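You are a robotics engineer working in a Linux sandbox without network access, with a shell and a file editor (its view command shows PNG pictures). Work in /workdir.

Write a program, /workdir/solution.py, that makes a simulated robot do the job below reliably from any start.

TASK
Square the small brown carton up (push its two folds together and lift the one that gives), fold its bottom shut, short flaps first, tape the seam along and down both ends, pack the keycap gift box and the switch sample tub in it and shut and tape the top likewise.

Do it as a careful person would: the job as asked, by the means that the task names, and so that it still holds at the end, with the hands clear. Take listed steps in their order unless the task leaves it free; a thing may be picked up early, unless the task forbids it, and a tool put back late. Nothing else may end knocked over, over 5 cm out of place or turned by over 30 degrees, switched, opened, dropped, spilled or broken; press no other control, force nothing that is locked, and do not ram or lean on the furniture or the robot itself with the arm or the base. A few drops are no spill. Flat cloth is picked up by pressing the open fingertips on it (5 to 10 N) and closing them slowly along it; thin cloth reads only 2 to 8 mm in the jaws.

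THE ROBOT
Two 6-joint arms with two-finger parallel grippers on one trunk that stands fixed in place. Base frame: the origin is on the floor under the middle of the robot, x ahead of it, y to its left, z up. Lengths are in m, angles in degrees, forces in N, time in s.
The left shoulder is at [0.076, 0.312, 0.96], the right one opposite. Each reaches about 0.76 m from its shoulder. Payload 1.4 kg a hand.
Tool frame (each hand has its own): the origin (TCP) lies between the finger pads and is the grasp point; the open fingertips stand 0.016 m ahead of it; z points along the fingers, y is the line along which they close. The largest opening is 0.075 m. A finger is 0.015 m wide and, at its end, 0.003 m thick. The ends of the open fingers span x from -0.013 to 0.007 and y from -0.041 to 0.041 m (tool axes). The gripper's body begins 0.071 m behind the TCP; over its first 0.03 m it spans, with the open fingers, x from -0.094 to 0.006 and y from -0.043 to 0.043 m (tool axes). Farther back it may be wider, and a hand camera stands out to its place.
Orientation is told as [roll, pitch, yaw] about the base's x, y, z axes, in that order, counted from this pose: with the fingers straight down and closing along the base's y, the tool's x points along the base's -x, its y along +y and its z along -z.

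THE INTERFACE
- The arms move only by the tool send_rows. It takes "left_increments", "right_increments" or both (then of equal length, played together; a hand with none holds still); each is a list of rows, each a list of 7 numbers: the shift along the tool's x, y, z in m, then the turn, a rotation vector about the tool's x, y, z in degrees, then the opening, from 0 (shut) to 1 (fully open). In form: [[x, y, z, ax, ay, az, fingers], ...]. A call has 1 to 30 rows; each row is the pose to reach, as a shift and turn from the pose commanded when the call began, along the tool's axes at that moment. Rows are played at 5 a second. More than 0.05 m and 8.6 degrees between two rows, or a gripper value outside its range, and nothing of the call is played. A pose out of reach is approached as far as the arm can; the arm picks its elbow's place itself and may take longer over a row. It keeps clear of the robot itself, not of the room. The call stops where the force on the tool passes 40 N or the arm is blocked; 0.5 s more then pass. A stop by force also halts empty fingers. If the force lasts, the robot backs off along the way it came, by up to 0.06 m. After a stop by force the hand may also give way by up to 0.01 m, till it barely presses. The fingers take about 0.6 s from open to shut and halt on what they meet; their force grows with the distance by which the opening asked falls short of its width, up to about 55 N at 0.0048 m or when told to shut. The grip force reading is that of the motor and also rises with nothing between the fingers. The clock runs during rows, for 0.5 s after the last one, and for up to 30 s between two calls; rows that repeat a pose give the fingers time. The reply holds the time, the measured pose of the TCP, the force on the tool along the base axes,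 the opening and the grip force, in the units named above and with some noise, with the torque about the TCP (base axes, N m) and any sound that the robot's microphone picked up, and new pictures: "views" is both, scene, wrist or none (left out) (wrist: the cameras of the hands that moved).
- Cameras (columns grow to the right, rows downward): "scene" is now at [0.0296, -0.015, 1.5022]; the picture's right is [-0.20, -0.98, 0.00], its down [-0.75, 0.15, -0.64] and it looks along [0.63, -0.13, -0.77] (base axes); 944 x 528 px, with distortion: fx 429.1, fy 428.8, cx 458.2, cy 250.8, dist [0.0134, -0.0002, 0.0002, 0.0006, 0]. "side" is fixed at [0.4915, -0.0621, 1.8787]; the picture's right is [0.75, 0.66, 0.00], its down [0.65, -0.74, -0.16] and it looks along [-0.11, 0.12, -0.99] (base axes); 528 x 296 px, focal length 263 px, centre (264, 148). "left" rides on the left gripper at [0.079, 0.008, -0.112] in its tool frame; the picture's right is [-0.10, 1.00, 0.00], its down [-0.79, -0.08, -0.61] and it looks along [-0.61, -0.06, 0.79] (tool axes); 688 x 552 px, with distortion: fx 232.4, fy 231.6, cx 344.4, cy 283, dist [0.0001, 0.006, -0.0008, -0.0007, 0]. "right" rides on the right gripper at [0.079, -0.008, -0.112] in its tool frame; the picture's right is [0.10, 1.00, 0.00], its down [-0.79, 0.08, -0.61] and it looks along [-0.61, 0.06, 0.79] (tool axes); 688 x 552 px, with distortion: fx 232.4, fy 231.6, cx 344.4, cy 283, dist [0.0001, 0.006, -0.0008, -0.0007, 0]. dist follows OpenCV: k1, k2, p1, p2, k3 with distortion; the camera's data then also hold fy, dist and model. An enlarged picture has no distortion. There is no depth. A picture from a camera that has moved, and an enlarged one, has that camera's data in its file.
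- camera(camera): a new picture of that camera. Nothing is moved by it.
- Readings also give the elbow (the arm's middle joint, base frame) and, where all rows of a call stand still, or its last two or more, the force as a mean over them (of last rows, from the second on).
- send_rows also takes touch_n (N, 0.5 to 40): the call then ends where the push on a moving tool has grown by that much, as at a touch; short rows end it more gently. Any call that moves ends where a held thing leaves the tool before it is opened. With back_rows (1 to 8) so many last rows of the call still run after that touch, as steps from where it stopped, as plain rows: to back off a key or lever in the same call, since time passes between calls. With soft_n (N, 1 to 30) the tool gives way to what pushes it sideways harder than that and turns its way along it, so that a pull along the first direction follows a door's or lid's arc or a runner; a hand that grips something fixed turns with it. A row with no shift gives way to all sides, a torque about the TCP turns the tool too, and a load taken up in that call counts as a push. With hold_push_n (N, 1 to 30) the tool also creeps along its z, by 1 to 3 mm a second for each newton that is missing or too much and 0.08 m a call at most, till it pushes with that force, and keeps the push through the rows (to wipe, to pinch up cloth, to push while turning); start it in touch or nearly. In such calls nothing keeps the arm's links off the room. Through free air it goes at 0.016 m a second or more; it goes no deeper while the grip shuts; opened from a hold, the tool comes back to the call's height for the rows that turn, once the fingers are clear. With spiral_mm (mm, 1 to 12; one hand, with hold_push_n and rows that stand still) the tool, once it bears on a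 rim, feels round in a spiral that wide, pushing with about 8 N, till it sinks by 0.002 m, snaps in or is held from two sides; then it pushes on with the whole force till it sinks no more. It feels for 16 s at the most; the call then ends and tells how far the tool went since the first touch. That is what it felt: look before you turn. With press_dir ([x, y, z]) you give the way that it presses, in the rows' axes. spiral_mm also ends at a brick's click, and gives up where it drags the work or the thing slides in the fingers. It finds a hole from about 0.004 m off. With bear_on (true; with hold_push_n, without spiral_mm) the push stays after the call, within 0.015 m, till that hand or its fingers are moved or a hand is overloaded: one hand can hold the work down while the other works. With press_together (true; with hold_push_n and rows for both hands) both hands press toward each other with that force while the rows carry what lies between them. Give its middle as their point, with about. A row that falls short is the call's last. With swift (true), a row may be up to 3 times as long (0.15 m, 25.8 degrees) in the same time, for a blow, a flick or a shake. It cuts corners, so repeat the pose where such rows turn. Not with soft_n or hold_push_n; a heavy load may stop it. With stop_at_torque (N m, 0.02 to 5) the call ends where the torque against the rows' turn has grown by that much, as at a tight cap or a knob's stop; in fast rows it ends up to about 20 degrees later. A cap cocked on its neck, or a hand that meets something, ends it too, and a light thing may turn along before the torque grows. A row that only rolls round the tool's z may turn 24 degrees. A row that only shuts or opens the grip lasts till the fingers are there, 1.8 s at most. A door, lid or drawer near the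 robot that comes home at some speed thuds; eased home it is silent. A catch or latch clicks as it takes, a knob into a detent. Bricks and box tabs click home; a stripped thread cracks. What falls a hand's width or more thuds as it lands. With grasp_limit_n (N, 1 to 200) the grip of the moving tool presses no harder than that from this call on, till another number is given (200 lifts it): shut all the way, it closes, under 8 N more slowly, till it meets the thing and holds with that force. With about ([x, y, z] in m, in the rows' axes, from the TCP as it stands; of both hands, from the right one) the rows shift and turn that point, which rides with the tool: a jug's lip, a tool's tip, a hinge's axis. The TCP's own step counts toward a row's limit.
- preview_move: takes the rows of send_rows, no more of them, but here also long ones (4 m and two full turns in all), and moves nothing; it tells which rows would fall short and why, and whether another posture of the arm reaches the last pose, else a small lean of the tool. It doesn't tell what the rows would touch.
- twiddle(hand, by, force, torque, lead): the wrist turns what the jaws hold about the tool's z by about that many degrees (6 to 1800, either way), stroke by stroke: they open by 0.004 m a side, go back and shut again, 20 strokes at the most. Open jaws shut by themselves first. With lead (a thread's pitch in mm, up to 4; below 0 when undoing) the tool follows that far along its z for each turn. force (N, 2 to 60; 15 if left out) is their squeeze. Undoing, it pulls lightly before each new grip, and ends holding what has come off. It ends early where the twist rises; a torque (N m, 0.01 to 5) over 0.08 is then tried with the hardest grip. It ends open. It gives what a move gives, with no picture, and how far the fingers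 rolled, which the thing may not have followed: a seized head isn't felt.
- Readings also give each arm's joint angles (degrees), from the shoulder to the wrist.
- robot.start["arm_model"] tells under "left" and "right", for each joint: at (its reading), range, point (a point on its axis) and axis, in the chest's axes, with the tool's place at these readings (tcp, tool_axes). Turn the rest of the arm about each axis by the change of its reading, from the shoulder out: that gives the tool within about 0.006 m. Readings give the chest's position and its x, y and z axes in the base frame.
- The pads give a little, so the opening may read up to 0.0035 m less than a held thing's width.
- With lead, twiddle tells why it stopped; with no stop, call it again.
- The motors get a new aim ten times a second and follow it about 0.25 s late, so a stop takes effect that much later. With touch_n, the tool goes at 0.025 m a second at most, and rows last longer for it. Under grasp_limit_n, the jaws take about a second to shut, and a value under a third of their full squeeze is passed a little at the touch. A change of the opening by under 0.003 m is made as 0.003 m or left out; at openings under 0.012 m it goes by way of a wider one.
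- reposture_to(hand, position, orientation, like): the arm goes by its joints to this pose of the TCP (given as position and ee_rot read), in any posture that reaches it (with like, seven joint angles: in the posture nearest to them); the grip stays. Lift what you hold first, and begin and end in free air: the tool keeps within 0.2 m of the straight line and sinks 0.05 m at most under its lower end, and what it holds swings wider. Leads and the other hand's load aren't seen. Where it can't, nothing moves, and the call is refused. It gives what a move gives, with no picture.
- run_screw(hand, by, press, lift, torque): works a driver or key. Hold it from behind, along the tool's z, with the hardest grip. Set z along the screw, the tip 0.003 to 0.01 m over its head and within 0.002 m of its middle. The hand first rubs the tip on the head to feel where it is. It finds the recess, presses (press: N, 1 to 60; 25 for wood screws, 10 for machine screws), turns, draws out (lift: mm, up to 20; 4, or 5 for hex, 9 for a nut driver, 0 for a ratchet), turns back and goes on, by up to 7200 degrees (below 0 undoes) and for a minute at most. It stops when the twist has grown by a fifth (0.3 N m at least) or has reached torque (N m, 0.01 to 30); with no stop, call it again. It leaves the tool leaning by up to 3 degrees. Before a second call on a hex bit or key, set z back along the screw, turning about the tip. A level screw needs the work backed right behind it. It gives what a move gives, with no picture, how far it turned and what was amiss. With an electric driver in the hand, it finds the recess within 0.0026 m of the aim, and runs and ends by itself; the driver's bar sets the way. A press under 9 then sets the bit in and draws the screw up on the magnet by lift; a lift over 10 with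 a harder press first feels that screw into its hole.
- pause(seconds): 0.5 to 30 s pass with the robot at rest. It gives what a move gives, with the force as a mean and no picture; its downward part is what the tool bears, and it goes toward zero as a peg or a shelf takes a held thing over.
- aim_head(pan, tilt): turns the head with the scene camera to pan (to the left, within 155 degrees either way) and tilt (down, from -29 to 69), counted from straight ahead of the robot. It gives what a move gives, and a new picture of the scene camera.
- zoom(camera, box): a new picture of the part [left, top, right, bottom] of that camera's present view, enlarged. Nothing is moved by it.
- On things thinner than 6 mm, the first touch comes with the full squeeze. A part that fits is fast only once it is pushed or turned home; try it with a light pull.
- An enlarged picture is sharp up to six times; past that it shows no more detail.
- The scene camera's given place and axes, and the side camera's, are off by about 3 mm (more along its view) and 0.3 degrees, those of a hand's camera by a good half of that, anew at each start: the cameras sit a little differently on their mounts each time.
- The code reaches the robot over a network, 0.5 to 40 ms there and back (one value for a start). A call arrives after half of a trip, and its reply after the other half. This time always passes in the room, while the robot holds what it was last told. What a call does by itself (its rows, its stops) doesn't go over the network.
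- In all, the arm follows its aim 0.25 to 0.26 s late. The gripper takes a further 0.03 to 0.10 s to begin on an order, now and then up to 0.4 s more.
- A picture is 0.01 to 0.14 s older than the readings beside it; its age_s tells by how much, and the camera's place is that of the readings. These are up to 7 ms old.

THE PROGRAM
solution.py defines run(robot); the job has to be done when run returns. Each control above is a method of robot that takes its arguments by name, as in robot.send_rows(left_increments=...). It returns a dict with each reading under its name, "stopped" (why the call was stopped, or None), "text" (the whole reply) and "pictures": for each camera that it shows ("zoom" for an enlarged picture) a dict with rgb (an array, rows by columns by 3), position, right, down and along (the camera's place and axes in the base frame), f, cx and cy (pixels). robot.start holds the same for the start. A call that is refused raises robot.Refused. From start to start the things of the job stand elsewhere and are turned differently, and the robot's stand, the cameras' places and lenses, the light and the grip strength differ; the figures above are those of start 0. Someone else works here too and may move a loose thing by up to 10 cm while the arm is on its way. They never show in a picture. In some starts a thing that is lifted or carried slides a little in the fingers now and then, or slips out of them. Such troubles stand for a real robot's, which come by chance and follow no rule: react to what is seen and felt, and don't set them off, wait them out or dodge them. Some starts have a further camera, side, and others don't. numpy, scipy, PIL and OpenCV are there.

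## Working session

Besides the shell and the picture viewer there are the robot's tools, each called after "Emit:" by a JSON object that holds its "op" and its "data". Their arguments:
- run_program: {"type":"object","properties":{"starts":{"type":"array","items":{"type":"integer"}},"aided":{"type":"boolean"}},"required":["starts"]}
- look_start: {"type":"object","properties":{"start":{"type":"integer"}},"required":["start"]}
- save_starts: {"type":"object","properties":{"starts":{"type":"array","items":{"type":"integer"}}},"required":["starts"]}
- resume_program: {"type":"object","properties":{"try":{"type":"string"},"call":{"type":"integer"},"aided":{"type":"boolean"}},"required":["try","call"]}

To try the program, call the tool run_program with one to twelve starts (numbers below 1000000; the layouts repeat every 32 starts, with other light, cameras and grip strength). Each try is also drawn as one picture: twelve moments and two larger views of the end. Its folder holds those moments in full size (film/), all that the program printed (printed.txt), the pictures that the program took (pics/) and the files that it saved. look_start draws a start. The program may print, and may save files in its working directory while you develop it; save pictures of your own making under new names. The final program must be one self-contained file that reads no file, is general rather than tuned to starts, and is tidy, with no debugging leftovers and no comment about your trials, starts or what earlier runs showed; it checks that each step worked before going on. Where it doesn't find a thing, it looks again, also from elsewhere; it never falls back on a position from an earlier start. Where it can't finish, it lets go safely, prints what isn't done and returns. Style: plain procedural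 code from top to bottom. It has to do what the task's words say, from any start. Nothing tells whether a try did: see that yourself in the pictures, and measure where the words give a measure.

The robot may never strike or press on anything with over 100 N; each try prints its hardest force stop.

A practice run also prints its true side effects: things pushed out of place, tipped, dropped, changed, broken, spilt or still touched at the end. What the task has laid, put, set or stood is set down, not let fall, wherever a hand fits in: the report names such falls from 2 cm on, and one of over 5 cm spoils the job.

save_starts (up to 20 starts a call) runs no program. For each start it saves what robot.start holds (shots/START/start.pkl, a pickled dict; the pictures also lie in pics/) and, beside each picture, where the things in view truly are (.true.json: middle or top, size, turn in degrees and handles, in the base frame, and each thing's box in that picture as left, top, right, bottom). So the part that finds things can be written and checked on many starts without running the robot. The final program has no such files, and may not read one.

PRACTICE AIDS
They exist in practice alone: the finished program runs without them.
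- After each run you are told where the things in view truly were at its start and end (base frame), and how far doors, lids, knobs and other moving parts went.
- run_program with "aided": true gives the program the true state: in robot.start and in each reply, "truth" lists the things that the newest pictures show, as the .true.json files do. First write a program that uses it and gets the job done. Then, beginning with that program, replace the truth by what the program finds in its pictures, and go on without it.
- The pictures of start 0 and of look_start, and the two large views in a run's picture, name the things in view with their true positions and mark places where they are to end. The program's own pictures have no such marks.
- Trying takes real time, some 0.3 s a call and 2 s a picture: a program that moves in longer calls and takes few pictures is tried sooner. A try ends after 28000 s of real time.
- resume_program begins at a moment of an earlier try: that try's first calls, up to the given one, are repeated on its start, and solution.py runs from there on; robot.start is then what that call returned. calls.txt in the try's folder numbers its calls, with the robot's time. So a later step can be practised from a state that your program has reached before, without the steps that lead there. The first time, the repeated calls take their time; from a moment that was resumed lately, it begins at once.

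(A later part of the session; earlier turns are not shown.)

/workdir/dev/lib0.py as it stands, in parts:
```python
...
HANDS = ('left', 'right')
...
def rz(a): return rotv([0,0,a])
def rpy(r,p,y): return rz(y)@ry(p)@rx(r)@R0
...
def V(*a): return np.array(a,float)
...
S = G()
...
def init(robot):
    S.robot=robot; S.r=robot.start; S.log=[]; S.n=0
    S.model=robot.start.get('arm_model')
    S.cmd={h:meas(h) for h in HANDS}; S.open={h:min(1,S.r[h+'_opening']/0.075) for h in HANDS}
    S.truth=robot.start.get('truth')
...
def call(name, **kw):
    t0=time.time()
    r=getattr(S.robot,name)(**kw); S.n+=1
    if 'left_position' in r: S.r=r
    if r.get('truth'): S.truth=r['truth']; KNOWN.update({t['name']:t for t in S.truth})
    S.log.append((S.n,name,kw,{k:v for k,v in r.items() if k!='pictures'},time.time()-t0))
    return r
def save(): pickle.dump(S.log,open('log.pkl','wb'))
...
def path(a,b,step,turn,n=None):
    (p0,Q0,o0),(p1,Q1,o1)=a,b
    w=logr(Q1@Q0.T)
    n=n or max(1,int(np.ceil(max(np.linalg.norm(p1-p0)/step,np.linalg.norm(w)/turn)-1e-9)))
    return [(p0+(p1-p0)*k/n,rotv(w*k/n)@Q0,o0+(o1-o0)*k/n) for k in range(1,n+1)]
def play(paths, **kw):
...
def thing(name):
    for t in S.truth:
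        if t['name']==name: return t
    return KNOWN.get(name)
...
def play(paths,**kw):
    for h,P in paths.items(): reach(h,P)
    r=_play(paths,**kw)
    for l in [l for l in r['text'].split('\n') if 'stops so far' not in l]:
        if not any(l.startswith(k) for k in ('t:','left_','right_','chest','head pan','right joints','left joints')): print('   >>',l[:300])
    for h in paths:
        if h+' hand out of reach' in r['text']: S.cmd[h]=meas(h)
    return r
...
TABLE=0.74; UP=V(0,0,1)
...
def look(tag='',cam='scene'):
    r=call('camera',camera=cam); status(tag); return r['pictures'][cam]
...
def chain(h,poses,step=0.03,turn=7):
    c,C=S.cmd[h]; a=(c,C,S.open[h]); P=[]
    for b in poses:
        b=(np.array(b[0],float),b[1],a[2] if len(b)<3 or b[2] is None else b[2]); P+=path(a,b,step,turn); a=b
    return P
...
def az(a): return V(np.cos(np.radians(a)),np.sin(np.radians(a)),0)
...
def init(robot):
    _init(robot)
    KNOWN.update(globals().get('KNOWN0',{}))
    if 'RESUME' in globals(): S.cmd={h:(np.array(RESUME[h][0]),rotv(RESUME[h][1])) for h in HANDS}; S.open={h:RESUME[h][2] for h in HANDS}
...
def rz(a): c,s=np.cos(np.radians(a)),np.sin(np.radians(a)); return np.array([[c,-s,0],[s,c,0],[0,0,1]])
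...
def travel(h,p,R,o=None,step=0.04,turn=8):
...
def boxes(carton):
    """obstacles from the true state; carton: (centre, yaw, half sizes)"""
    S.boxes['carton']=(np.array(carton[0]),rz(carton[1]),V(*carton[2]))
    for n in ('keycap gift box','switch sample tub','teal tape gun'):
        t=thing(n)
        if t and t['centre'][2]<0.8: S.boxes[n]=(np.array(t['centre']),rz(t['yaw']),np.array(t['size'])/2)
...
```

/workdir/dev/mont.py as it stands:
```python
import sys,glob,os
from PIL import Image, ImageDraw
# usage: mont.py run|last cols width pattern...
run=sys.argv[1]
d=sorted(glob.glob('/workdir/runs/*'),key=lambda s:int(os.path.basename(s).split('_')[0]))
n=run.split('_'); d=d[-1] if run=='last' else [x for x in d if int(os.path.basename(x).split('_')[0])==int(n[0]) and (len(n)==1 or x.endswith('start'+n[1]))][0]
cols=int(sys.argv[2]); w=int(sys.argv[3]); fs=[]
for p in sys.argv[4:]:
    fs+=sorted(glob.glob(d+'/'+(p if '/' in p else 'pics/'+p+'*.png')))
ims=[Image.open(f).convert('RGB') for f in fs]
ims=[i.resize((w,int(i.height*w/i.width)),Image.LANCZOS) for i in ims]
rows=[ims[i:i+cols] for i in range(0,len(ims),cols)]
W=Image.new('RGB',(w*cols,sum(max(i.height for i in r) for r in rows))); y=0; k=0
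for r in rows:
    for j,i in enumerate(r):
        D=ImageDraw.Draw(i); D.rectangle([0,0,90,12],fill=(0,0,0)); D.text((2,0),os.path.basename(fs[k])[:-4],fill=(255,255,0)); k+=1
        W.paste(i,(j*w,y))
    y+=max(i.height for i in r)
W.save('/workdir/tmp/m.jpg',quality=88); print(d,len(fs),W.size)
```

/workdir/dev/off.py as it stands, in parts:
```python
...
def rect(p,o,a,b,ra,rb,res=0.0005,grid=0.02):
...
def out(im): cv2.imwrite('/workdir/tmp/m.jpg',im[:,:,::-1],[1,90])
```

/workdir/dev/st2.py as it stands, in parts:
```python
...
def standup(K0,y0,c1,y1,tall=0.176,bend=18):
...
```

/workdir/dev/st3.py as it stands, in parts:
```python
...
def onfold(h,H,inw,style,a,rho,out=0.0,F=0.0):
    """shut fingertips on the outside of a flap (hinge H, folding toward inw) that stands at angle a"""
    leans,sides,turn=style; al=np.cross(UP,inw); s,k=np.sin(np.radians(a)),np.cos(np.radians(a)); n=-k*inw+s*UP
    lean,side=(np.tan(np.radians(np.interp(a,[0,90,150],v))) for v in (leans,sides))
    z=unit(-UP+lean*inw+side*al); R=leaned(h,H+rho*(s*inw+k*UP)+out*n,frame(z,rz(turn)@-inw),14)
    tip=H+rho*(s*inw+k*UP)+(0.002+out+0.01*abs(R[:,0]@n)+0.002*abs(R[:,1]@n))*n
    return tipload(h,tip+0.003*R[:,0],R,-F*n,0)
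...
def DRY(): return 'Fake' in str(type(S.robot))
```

Emit:
{"op": "resume_program", "data": {"try": "055_start18", "call": 167, "aided": true}}

```text
start 18: the program ran to its end; ended at 317 s after 27 calls; force stops 0; side effects: none; picture: runs/057_start18/film.png
truly, at the start (base frame, m): small brown carton middle [0.476, -0.118, 0.742], turned -89.0 degrees; keycap gift box middle [0.51, 0.196, 0.758], turned -162.0 degrees; small brown carton inside top [0.431, -0.119, 0.818], turned -89.0 degrees; switch sample tub middle [0.338, 0.175, 0.761], turned 173.0 degrees; small brown carton front bottom flap middle [0.387, -0.119, 0.742], turned to 0.0 degrees (shut 90.0, open 0.0); small brown carton left bottom flap middle [0.39, -0.084, 0.748], turned to 0.0 degrees (shut 90.0, open 0.0); small brown carton back bottom flap middle [0.389, -0.269, 0.751], turned to 0.0 degrees (shut 90.0, open 0.0); small brown carton left wall middle [0.475, -0.083, 0.748], turned to 2.0 degrees (shut 90.0, open 0.0); small brown carton back wall middle [0.478, -0.268, 0.751], turned to 178.0 degrees (shut 90.0, open 0.0); small brown carton left top flap middle [0.56, -0.082, 0.748], turned to 0.0 degrees (shut 90.0, open 0.0); small brown carton front top flap middle [0.565, -0.117, 0.742], turned to 0.0 degrees (shut 90.0, open 0.0); small brown carton back top flap middle [0.567, -0.267, 0.751], turned to 0.0 degrees (shut 90.0, open 0.0); folded green t-shirt middle [0.436, 0.514, 0.77], turned -89.0 degrees; folded green t-shirt middle [0.433, 0.505, 0.75], turned -91.0 degrees; macro pad leaflet middle [0.721, -0.2, 0.873], turned 90.0 degrees; teal tape gun middle [0.554, -0.506, 0.769], turned 3.0 degrees
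truly, at the end (base frame, m): small brown carton middle [0.464, -0.029, 0.895], turned -80.0 degrees; keycap gift box middle [0.51, 0.204, 0.758], turned -167.0 degrees; small brown carton inside top [0.508, -0.021, 0.819], turned -80.0 degrees; switch sample tub middle [0.338, 0.175, 0.761], turned 173.0 degrees; small brown carton left wall middle [0.444, 0.077, 0.818], turned to 87.4 degrees (shut 90.0, open 0.0); small brown carton right wall middle [0.485, -0.143, 0.818], turned to 87.4 degrees (shut 90.0, open 0.0); small brown carton right top flap middle [0.402, -0.158, 0.819], turned to -0.0 degrees (shut 90.0, open 0.0); small brown carton left top flap middle [0.361, 0.062, 0.818], turned to -0.0 degrees (shut 90.0, open 0.0); small brown carton right bottom flap middle [0.52, -0.098, 0.817], turned to 96.5 degrees (shut 90.0, open 0.0); small brown carton front bottom flap middle [0.514, -0.02, 0.857], turned to 90.3 degrees (shut 90.0, open 0.0); small brown carton front top flap middle [0.377, -0.046, 0.896], turned to -0.7 degrees (shut 90.0, open 0.0); small brown carton back bottom flap middle [0.515, -0.027, 0.78], turned to 90.4 degrees (shut 90.0, open 0.0); small brown carton back wall middle [0.465, -0.036, 0.742], turned to 92.6 degrees (shut 90.0, open 0.0); small brown carton back top flap middle [0.378, -0.052, 0.742], turned to 1.1 degrees (shut 90.0, open 0.0); macro pad leaflet middle [0.721, -0.2, 0.873], turned 90.0 degrees; teal tape gun middle [0.572, -0.54, 0.769], turned 32.0 degrees
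truly, parts that move: small brown carton front bottom flap turns from 90 (shut) to 0 (open) degrees: 0 at the start, 0 to 90.4 on the way, 90.3 at the end; small brown carton left bottom flap turns from 90 (shut) to 0 (open) degrees: 0 at the start, 0 to 94.2 on the way, 94.2 at the end; small brown carton back bottom flap turns from 90 (shut) to 0 (open) degrees: 0 at the start, 0 to 90.5 on the way, 90.4 at the end; small brown carton left wall turns from 90 (shut) to 0 (open) degrees: 2 at the start, 2 to 87.4 on the way, 87.4 at the end; small brown carton back wall turns from 90 (shut) to 0 (open) degrees: 178 at the start, 92.6 to 178 on the way, 92.6 at the end; small brown carton left top flap turns from 90 (shut) to 0 (open) degrees: 0 at the start, 0 to 0 on the way, -0 at the end; small brown carton front top flap turns from 90 (shut) to 0 (open) degrees: 0 at the start, -0.8 to 0 on the way, -0.7 at the end; small brown carton back top flap turns from 90 (shut) to 0 (open) degrees: 0 at the start, 0 to 1.1 on the way, 1.1 at the end
[1]  C=358,-69,866 y-69 t90 Kbf=90.5 Fbf=90.4 Lbf=94.2 Rbf=96.6 Ktf=1.1 Ftf=-0.8 Kw=92.6 Lw=87.4 Rw=87.4
[5] near C=358,-69,866 y-69 t90 Kbf=90.5 Fbf=90.4 Lbf=94.2 Rbf=96.6 Ktf=1.1 Ftf=-0.8 Kw=92.6 Lw=87.4 Rw=87.4
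gap -0.0059499853265789285 -0.0059499853265789285
[6] held l p=370,62,862 d=-0.6,3.1,-3.9 dR=1,1,0 F=-0,3,3 o=0.0
[6] held r p=445,-172,854 d=2.3,-2.6,-1.9 dR=-1,-0,-0 F=1,-4,-1 o=0.0
gap -0.007257909802514732 -0.0013079244759358027
[7] held l p=370,59,860 d=-2.2,5.9,-6.1 dR=1,1,1 F=-2,9,0 o=0.0
[7] held r p=449,-171,852 d=7.7,-7.2,-3.5 dR=-2,-2,-1 F=4,-8,-1 o=0.0
[8] held C=362,-77,866 y-68 t90 Kbf=90.5 Fbf=90.4 Lbf=94.2 Rbf=96.6 Ktf=1.1 Ftf=-0.8 Kw=92.6 Lw=87.4 Rw=87.4
[9]  C=362,-77,866 y-68 t90 Kbf=90.5 Fbf=90.4 Lbf=94.2 Rbf=96.6 Ktf=1.1 Ftf=-0.8 Kw=92.6 Lw=87.4 Rw=87.4
[10]  C=362,-77,866 y-68 t90 Kbf=90.5 Fbf=90.4 Lbf=94.2 Rbf=96.6 Ktf=1.1 Ftf=-0.8 Kw=92.6 Lw=87.4 Rw=87.4
[12] [ 0.409 -0.044  0.869] C=364,-64,885 y-69 t96 Kbf=90.5 Fbf=90.4 Lbf=94.2 Rbf=96.6 Ktf=1.1 Ftf=-0.7 Kw=92.6 Lw=87.4 Rw=87.4
[14] [ 0.409 -0.039  0.881] C=369,-55,905 y-71 t105 Kbf=90.5 Fbf=90.4 Lbf=94.2 Rbf=96.6 Ktf=1.1 Ftf=-0.7 Kw=92.6 Lw=87.4 Rw=87.4
[16] [ 0.41  -0.035  0.894] C=378,-47,932 y-74 t122 Kbf=90.4 Fbf=90.4 Lbf=94.2 Rbf=96.6 Ktf=1.1 Ftf=-0.7 Kw=92.6 Lw=87.4 Rw=87.4
[18] [ 0.41  -0.03   0.906] C=425,-33,954 y-79 t174 Kbf=90.4 Fbf=90.4 Lbf=94.2 Rbf=96.6 Ktf=1.1 Ftf=-0.7 Kw=92.6 Lw=87.4 Rw=87.4
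[20] wait C=430,-32,953 y-79 t173 Kbf=90.4 Fbf=90.3 Lbf=94.2 Rbf=96.5 Ktf=1.1 Ftf=-0.7 Kw=92.6 Lw=87.4 Rw=87.4
[20] up l p=393,91,914 d=-0.6,9.1,-11.4 dR=3,1,2 F=-3,6,-1 o=0.0
[20] up r p=429,-152,913 d=7.5,-7.6,-6.3 dR=-3,-1,-1 F=2,-7,-2 o=0.0
[21]  C=430,-32,953 y-79 t173 Kbf=90.4 Fbf=90.3 Rbf=96.5 Ktf=1.1 Ftf=-0.7 Kw=92.6 Lw=87.4 Rw=87.4
[22]  C=430,-32,953 y-79 t173 Kbf=90.4 Fbf=90.3 Rbf=96.5 Ktf=1.1 Ftf=-0.7 Kw=92.6 Lw=87.4 Rw=87.4
[24] [ 0.45  -0.03   0.843] C=464,-31,899 y-80 t178 Kbf=90.4 Fbf=90.3 Rbf=96.5 Ktf=1.1 Ftf=-0.7 Kw=92.6 Lw=87.4 Rw=87.4
[24] down l p=432,90,852 d=-1.6,8.5,-10.0 dR=3,1,1 F=-5,6,0 o=0.0
[24] down r p=468,-151,851 d=6.9,-7.9,-5.2 dR=-3,-1,-2 F=-4,-5,1 o=0.0
[27] free C=464,-29,895 y-80 t180 Kbf=90.4 Fbf=90.3 Rbf=96.5 Ktf=1.1 Ftf=-0.7 Kw=92.6 Lw=87.4 Rw=87.4
```

```bash
cd /workdir/dev; python3 mont.py last 4 400 '*left' '*right'
```

```text
/workdir/runs/057_start18 4 (1600, 320)
```

View /workdir/tmp/m.jpg

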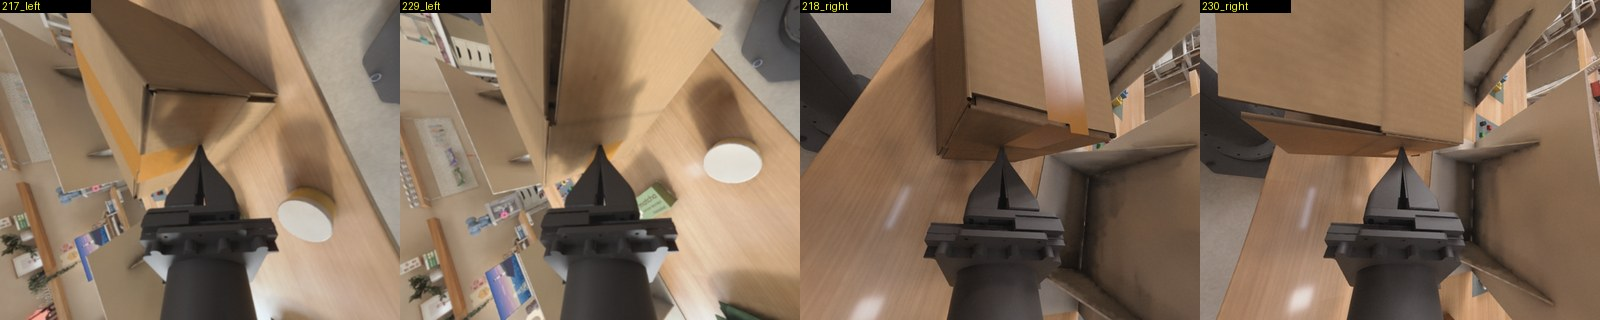

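```bash
cd /workdir/dev
cat > e7.py <<'E'
def run(robot):
    init(robot)
    try:
        look(); t=thing('small brown carton'); y0=t['yaw']+90; K0=np.array(t['centre'])-0.052*az(y0)
        boxes((K0+0.015*az(y0)-0.077*UP,y0,(0.09,0.113,0.079)))
        travel('right',V(0.25,-0.42,1.02),rpy(0,-15,0))
        c=V(S.edge+0.115,-0.02,TABLE); standup(K0,y0,c,10,0.1035,14)
        t=thing('small brown carton'); print(t); yaw=10
        if not DRY():
            c=(np.array(thing('small brown carton left wall')['centre'])+thing('small brown carton right wall')['centre'])/2; c[2]=TABLE; yaw=(t['yaw']+180)%180-90
        boxes((c+0.09*UP,yaw,(0.085,0.115,0.09))); print(c,yaw)
        Y=rz(yaw); c=V(*c[:2],0.8395); st=((34,32,17),(0,0,0),0); H={'left':c+0.1118*Y[:,1],'right':c-0.1118*Y[:,1]}; inw={'left':-Y[:,1],'right':Y[:,1]}
        on=lambda h,a,**k:onfold(h,H[h],inw[h],st,a,np.interp(a,[30,90],(0.055,0.05)),**k)
        for h in HANDS: travel(h,*onfold(h,H[h],inw[h],st,0,0.10,0.035))
        play({h:chain(h,[onfold(h,H[h],inw[h],st,0,0.06,0.025)],0.02) for h in HANDS})
        sweep=lambda a,b:play({h:chain(h,[on(h,x,F=np.interp(x,[0,10,150],[0,1.5,4])*(b>a)) for x in np.linspace(a,b,int(abs(b-a)/6))]) for h in HANDS})
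        sweep(-12,130); look('top'); sweep(130,50); look('rest')
        for i in range(4): sweep(50,130); sweep(130,50)
        look('4 cycles')
        for T in (10,30,30):
            sweep(50,130); call('pause',seconds=T); look('top'); sweep(130,55); look(f'rest {T}')
    finally:
        save()
E
./go.sh "st1.py st2.py st3.py st4.py st5.py st6.py e7.py" 57_18 194
```

```text
dry ok 47 calls 78 s; margins {'left': 14, 'right': 14}
```

Emit:
{"op": "resume_program", "data": {"try": "057_start18", "call": 194, "aided": true}}

```text
start 18: the program ran to its end; ended at 475 s after 47 calls; force stops 0; side effects: none; picture: runs/058_start18/film.png
truly, at the start (base frame, m): small brown carton middle [0.476, -0.118, 0.742], turned -89.0 degrees; keycap gift box middle [0.51, 0.196, 0.758], turned -162.0 degrees; small brown carton inside top [0.431, -0.119, 0.818], turned -89.0 degrees; switch sample tub middle [0.338, 0.175, 0.761], turned 173.0 degrees; small brown carton front bottom flap middle [0.387, -0.119, 0.742], turned to 0.0 degrees (shut 90.0, open 0.0); small brown carton left bottom flap middle [0.39, -0.084, 0.748], turned to 0.0 degrees (shut 90.0, open 0.0); small brown carton back bottom flap middle [0.389, -0.269, 0.751], turned to 0.0 degrees (shut 90.0, open 0.0); small brown carton left wall middle [0.475, -0.083, 0.748], turned to 2.0 degrees (shut 90.0, open 0.0); small brown carton back wall middle [0.478, -0.268, 0.751], turned to 178.0 degrees (shut 90.0, open 0.0); small brown carton left top flap middle [0.56, -0.082, 0.748], turned to 0.0 degrees (shut 90.0, open 0.0); small brown carton front top flap middle [0.565, -0.117, 0.742], turned to 0.0 degrees (shut 90.0, open 0.0); small brown carton back top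 flap middle [0.567, -0.267, 0.751], turned to 0.0 degrees (shut 90.0, open 0.0); folded green t-shirt middle [0.436, 0.514, 0.77], turned -89.0 degrees; folded green t-shirt middle [0.433, 0.505, 0.75], turned -91.0 degrees; macro pad leaflet middle [0.721, -0.2, 0.873], turned 90.0 degrees; teal tape gun middle [0.554, -0.506, 0.769], turned 3.0 degrees
truly, at the end (base frame, m): small brown carton middle [0.473, -0.014, 0.792], turned -79.0 degrees; keycap gift box middle [0.51, 0.204, 0.758], turned -167.0 degrees; switch sample tub middle [0.338, 0.175, 0.761], turned 173.0 degrees; small brown carton right top flap middle [0.411, -0.104, 0.845], turned to 81.7 degrees (shut 90.0, open 0.0); small brown carton left top flap middle [0.386, 0.042, 0.845], turned to 80.8 degrees (shut 90.0, open 0.0); small brown carton right wall middle [0.419, -0.141, 0.792], turned to 87.4 degrees (shut 90.0, open 0.0); small brown carton left wall middle [0.377, 0.079, 0.792], turned to 87.4 degrees (shut 90.0, open 0.0); small brown carton back top flap middle [0.324, -0.049, 0.881], turned to 0.2 degrees (shut 90.0, open 0.0); small brown carton front top flap middle [0.474, -0.014, 0.881], turned to -1.4 degrees (shut 90.0, open 0.0); small brown carton right bottom flap middle [0.411, -0.104, 0.748], turned to 93.6 degrees (shut 90.0, open 0.0); small brown carton left bottom flap middle [0.386, 0.042, 0.747], turned to 91.3 degrees (shut 90.0, open 0.0); small brown carton back wall middle [0.324, -0.049, 0.792], turned to 92.6 degrees (shut 90.0, open 0.0); small brown carton back bottom flap middle [0.361, -0.042, 0.742], turned to 90.2 degrees (shut 90.0, open 0.0); small brown carton front bottom flap middle [0.436, -0.021, 0.742], turned to 90.1 degrees (shut 90.0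, open 0.0); macro pad leaflet middle [0.721, -0.2, 0.873], turned 90.0 degrees
truly, parts that move: small brown carton front bottom flap turns from 90 (shut) to 0 (open) degrees: 0 at the start, 0 to 90.4 on the way, 90.1 at the end; small brown carton left bottom flap turns from 90 (shut) to 0 (open) degrees: 0 at the start, 0 to 94.2 on the way, 91.3 at the end; small brown carton back bottom flap turns from 90 (shut) to 0 (open) degrees: 0 at the start, 0 to 90.5 on the way, 90.2 at the end; small brown carton left wall turns from 90 (shut) to 0 (open) degrees: 2 at the start, 2 to 87.4 on the way, 87.4 at the end; small brown carton back wall turns from 90 (shut) to 0 (open) degrees: 178 at the start, 92.6 to 178 on the way, 92.6 at the end; small brown carton left top flap turns from 90 (shut) to 0 (open) degrees: 0 at the start, 0 to 133.7 on the way, 80.8 at the end; small brown carton front top flap turns from 90 (shut) to 0 (open) degrees: 0 at the start, -5.1 to 1.5 on the way, -1.4 at the end; small brown carton back top flap turns from 90 (shut) to 0 (open) degrees: 0 at the start, 0 to 1.1 on the way, 0.2 at the end
[1]  C=464,-29,895 y-80 t180 Kbf=90.4 Fbf=90.3 Lbf=94.2 Rbf=96.5 Ktf=1.1 Ftf=-0.7 Kw=92.6 Lw=87.4 Rw=87.4
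('left', 1, 30, 10) 10.0
[6] at C=464,-29,895 y-80 t180 Kbf=90.4 Fbf=90.3 Lbf=94.2 Rbf=96.5 Ktf=1.1 Ftf=-0.7 Kw=92.6 Lw=87.4 Rw=87.4
[7] grip l p=374,-44,905 d=-0.2,1.0,1.5 dR=0,-0,0 F=0,-0,1 o=2.8
[8] grip C=465,-29,898 y-80 t176 Kbf=90.4 Fbf=90.3 Lbf=94.1 Rbf=96.4 Ktf=1.1 Ftf=-4.7 Kw=92.6 Lw=87.4 Rw=87.4
[10] over C=475,-8,812 y-79 t93 Kbf=90.4 Fbf=90.3 Lbf=94.1 Rbf=96.0 Ktf=1.1 Ftf=-1.7 Kw=92.6 Lw=87.4 Rw=87.4
[12] down C=473,-11,792 y-79 t90 Kbf=90.4 Fbf=90.3 Lbf=94.1 Rbf=95.9 Ktf=1.1 Ftf=1.5 Kw=92.6 Lw=87.4 Rw=87.4
[12] down l p=471,-6,888 d=2.4,0.5,6.6 dR=-0,-1,0 F=2,1,10 o=2.8
[14] bent C=477,-10,792 y-79 t85 Kbf=90.4 Fbf=90.3 Lbf=94.1 Rbf=95.9 Ktf=1.1 Ftf=-5.1 Kw=92.6 Lw=87.4 Rw=87.4
[14] down l p=487,-4,887 d=8.2,1.0,6.9 dR=-0,-2,0 F=-4,6,7 o=2.8
[16] free C=473,-11,792 y-79 t90 Kbf=90.4 Fbf=90.3 Lbf=94.1 Rbf=95.9 Ktf=1.1 Ftf=-1.4 Kw=92.6 Lw=87.4 Rw=87.4
{'name': 'small brown carton', 'centre': [0.473, -0.011, 0.792], 'size': [0.22, 0.101, 0.004], 'yaw': -79.0, 'tilt': 90, 'foot_top_z': [0.742, 0.843]}
[ 0.398  -0.0285  0.74  ] 11.0
[21] top C=473,-14,792 y-79 t90 Kbf=90.4 Fbf=90.3 Lbf=91.4 Rbf=94.0 Ftf=-1.4 Ltf=131.0 Rtf=132.0 Kw=92.6 Lw=87.4 Rw=87.4
[23] rest C=473,-14,792 y-79 t90 Kbf=90.4 Fbf=90.3 Lbf=91.4 Rbf=93.7 Ftf=-1.4 Ltf=67.0 Rtf=91.2 Kw=92.6 Lw=87.4 Rw=87.4
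[32] 4 cycles C=473,-14,792 y-79 t90 Kbf=90.3 Fbf=90.3 Lbf=91.4 Rbf=93.7 Ftf=-1.4 Ltf=75.2 Rtf=76.6 Kw=92.6 Lw=87.4 Rw=87.4
[35] top C=473,-14,792 y-79 t90 Kbf=90.3 Fbf=90.2 Lbf=91.4 Rbf=93.7 Ftf=-1.4 Ltf=132.1 Rtf=134.6 Kw=92.6 Lw=87.4 Rw=87.4
[37] rest 10 C=473,-14,792 y-79 t90 Kbf=90.3 Fbf=90.2 Lbf=91.4 Rbf=93.7 Ftf=-1.4 Ltf=79.7 Rtf=81.3 Kw=92.6 Lw=87.4 Rw=87.4
[40] top C=473,-14,792 y-79 t90 Kbf=90.2 Fbf=90.2 Lbf=91.4 Rbf=93.6 Ftf=-1.4 Ltf=133.7 Rtf=134.6 Kw=92.6 Lw=87.4 Rw=87.4
[42] rest 30 C=473,-14,792 y-79 t90 Kbf=90.2 Fbf=90.2 Lbf=91.4 Rbf=93.6 Ftf=-1.4 Ltf=80.8 Rtf=91.6 Kw=92.6 Lw=87.4 Rw=87.4
[45] top C=473,-14,792 y-79 t90 Kbf=90.2 Fbf=90.1 Lbf=91.3 Rbf=93.6 Ftf=-1.4 Ltf=133.3 Rtf=135.0 Kw=92.6 Lw=87.4 Rw=87.4
[47] rest 30 C=473,-14,792 y-79 t90 Kbf=90.2 Fbf=90.1 Lbf=91.3 Rbf=93.6 Ftf=-1.4 Ltf=80.8 Rtf=81.7 Kw=92.6 Lw=87.4 Rw=87.4
```

```bash
cd /workdir/dev
cat > /workdir/tmp/t4.py <<'E'
import sys; sys.path.insert(0,'/workdir/dev')
from off import *
rows=[]
for n in (0,3,18,7):
    st=pickle.load(open(f'/workdir/shots/{n}/start.pkl','rb')); P=st['pictures']
    rows.append(np.hstack([rect(P[c],(0,0,TABLE),(0,-1,0),(1,0,0),ra,(0.2,0.65),0.002,0) for c,ra in (('scene',(-0.6,0.7)),('left',(-0.7,-0.2)),('right',(0.2,0.7)))]))
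out(np.vstack(rows))
E
python3 /workdir/tmp/t4.py
```

```text
(no output)
```

View /workdir/tmp/m.jpg

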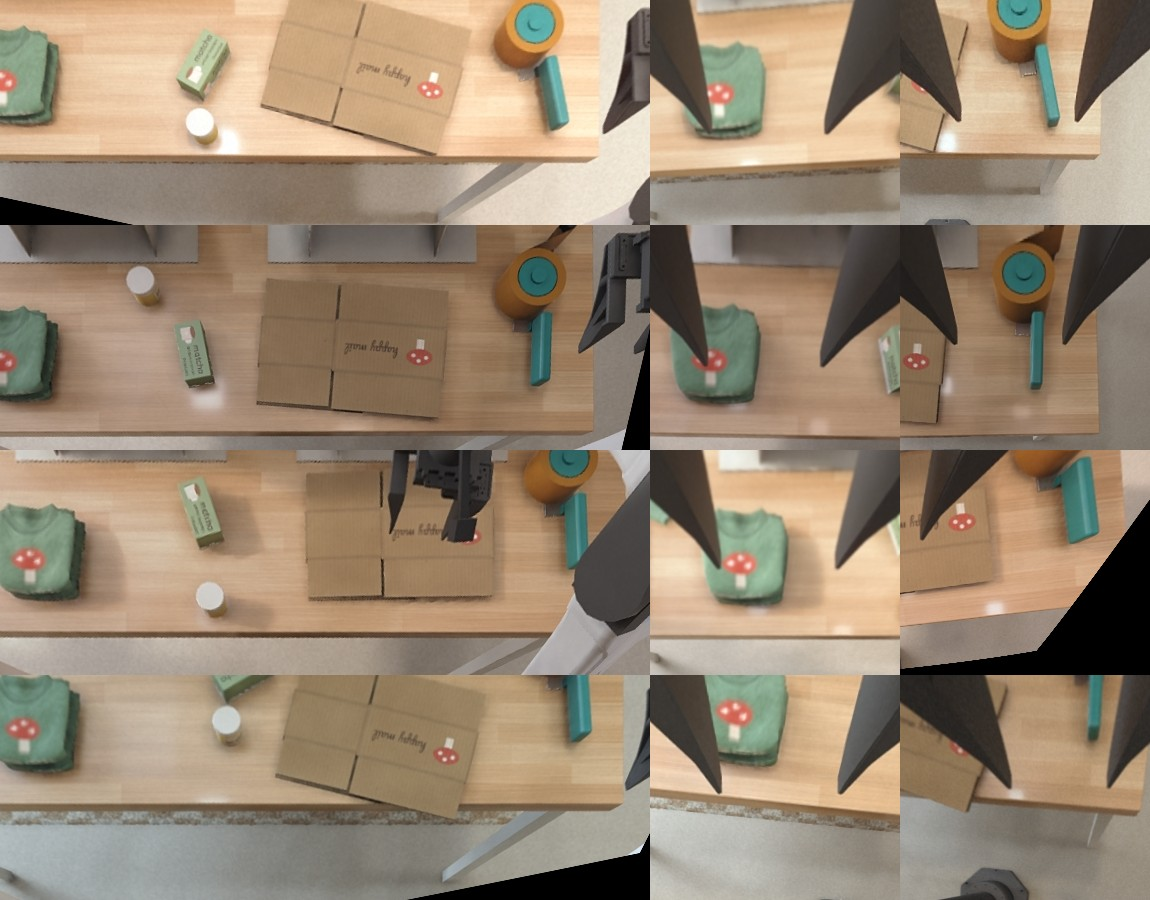

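```bash
cd /workdir; ls dev; wc -l dev/*.py
```

```text
crop.py
dry.py
e1.py
e2.py
e3.py
e4.py
e5.py
e6.py
e7.py
e8.py
e9.py
geo.py
go.sh
lay.py
lib0.py
mk.sh
mont.py
off.py
res.py
s1.py
s2.py
s3.py
st1.py
st2.py
st2old.py
st2x.py
st3.py
st4.py
st5.py
st6.py
    9 dev/crop.py
   41 dev/dry.py
   14 dev/e1.py
   20 dev/e2.py
   26 dev/e3.py
   20 dev/e4.py
   22 dev/e5.py
   20 dev/e6.py
   23 dev/e7.py
   16 dev/e8.py
   28 dev/e9.py
   22 dev/geo.py
   28 dev/lay.py
  297 dev/lib0.py
   19 dev/mont.py
   22 dev/off.py
   25 dev/res.py
   22 dev/s1.py
   30 dev/s2.py
   23 dev/s3.py
   57 dev/st1.py
   41 dev/st2.py
   37 dev/st2old.py
   21 dev/st2x.py
   53 dev/st3.py
   33 dev/st4.py
   30 dev/st5.py
   38 dev/st6.py
 1037 total
```

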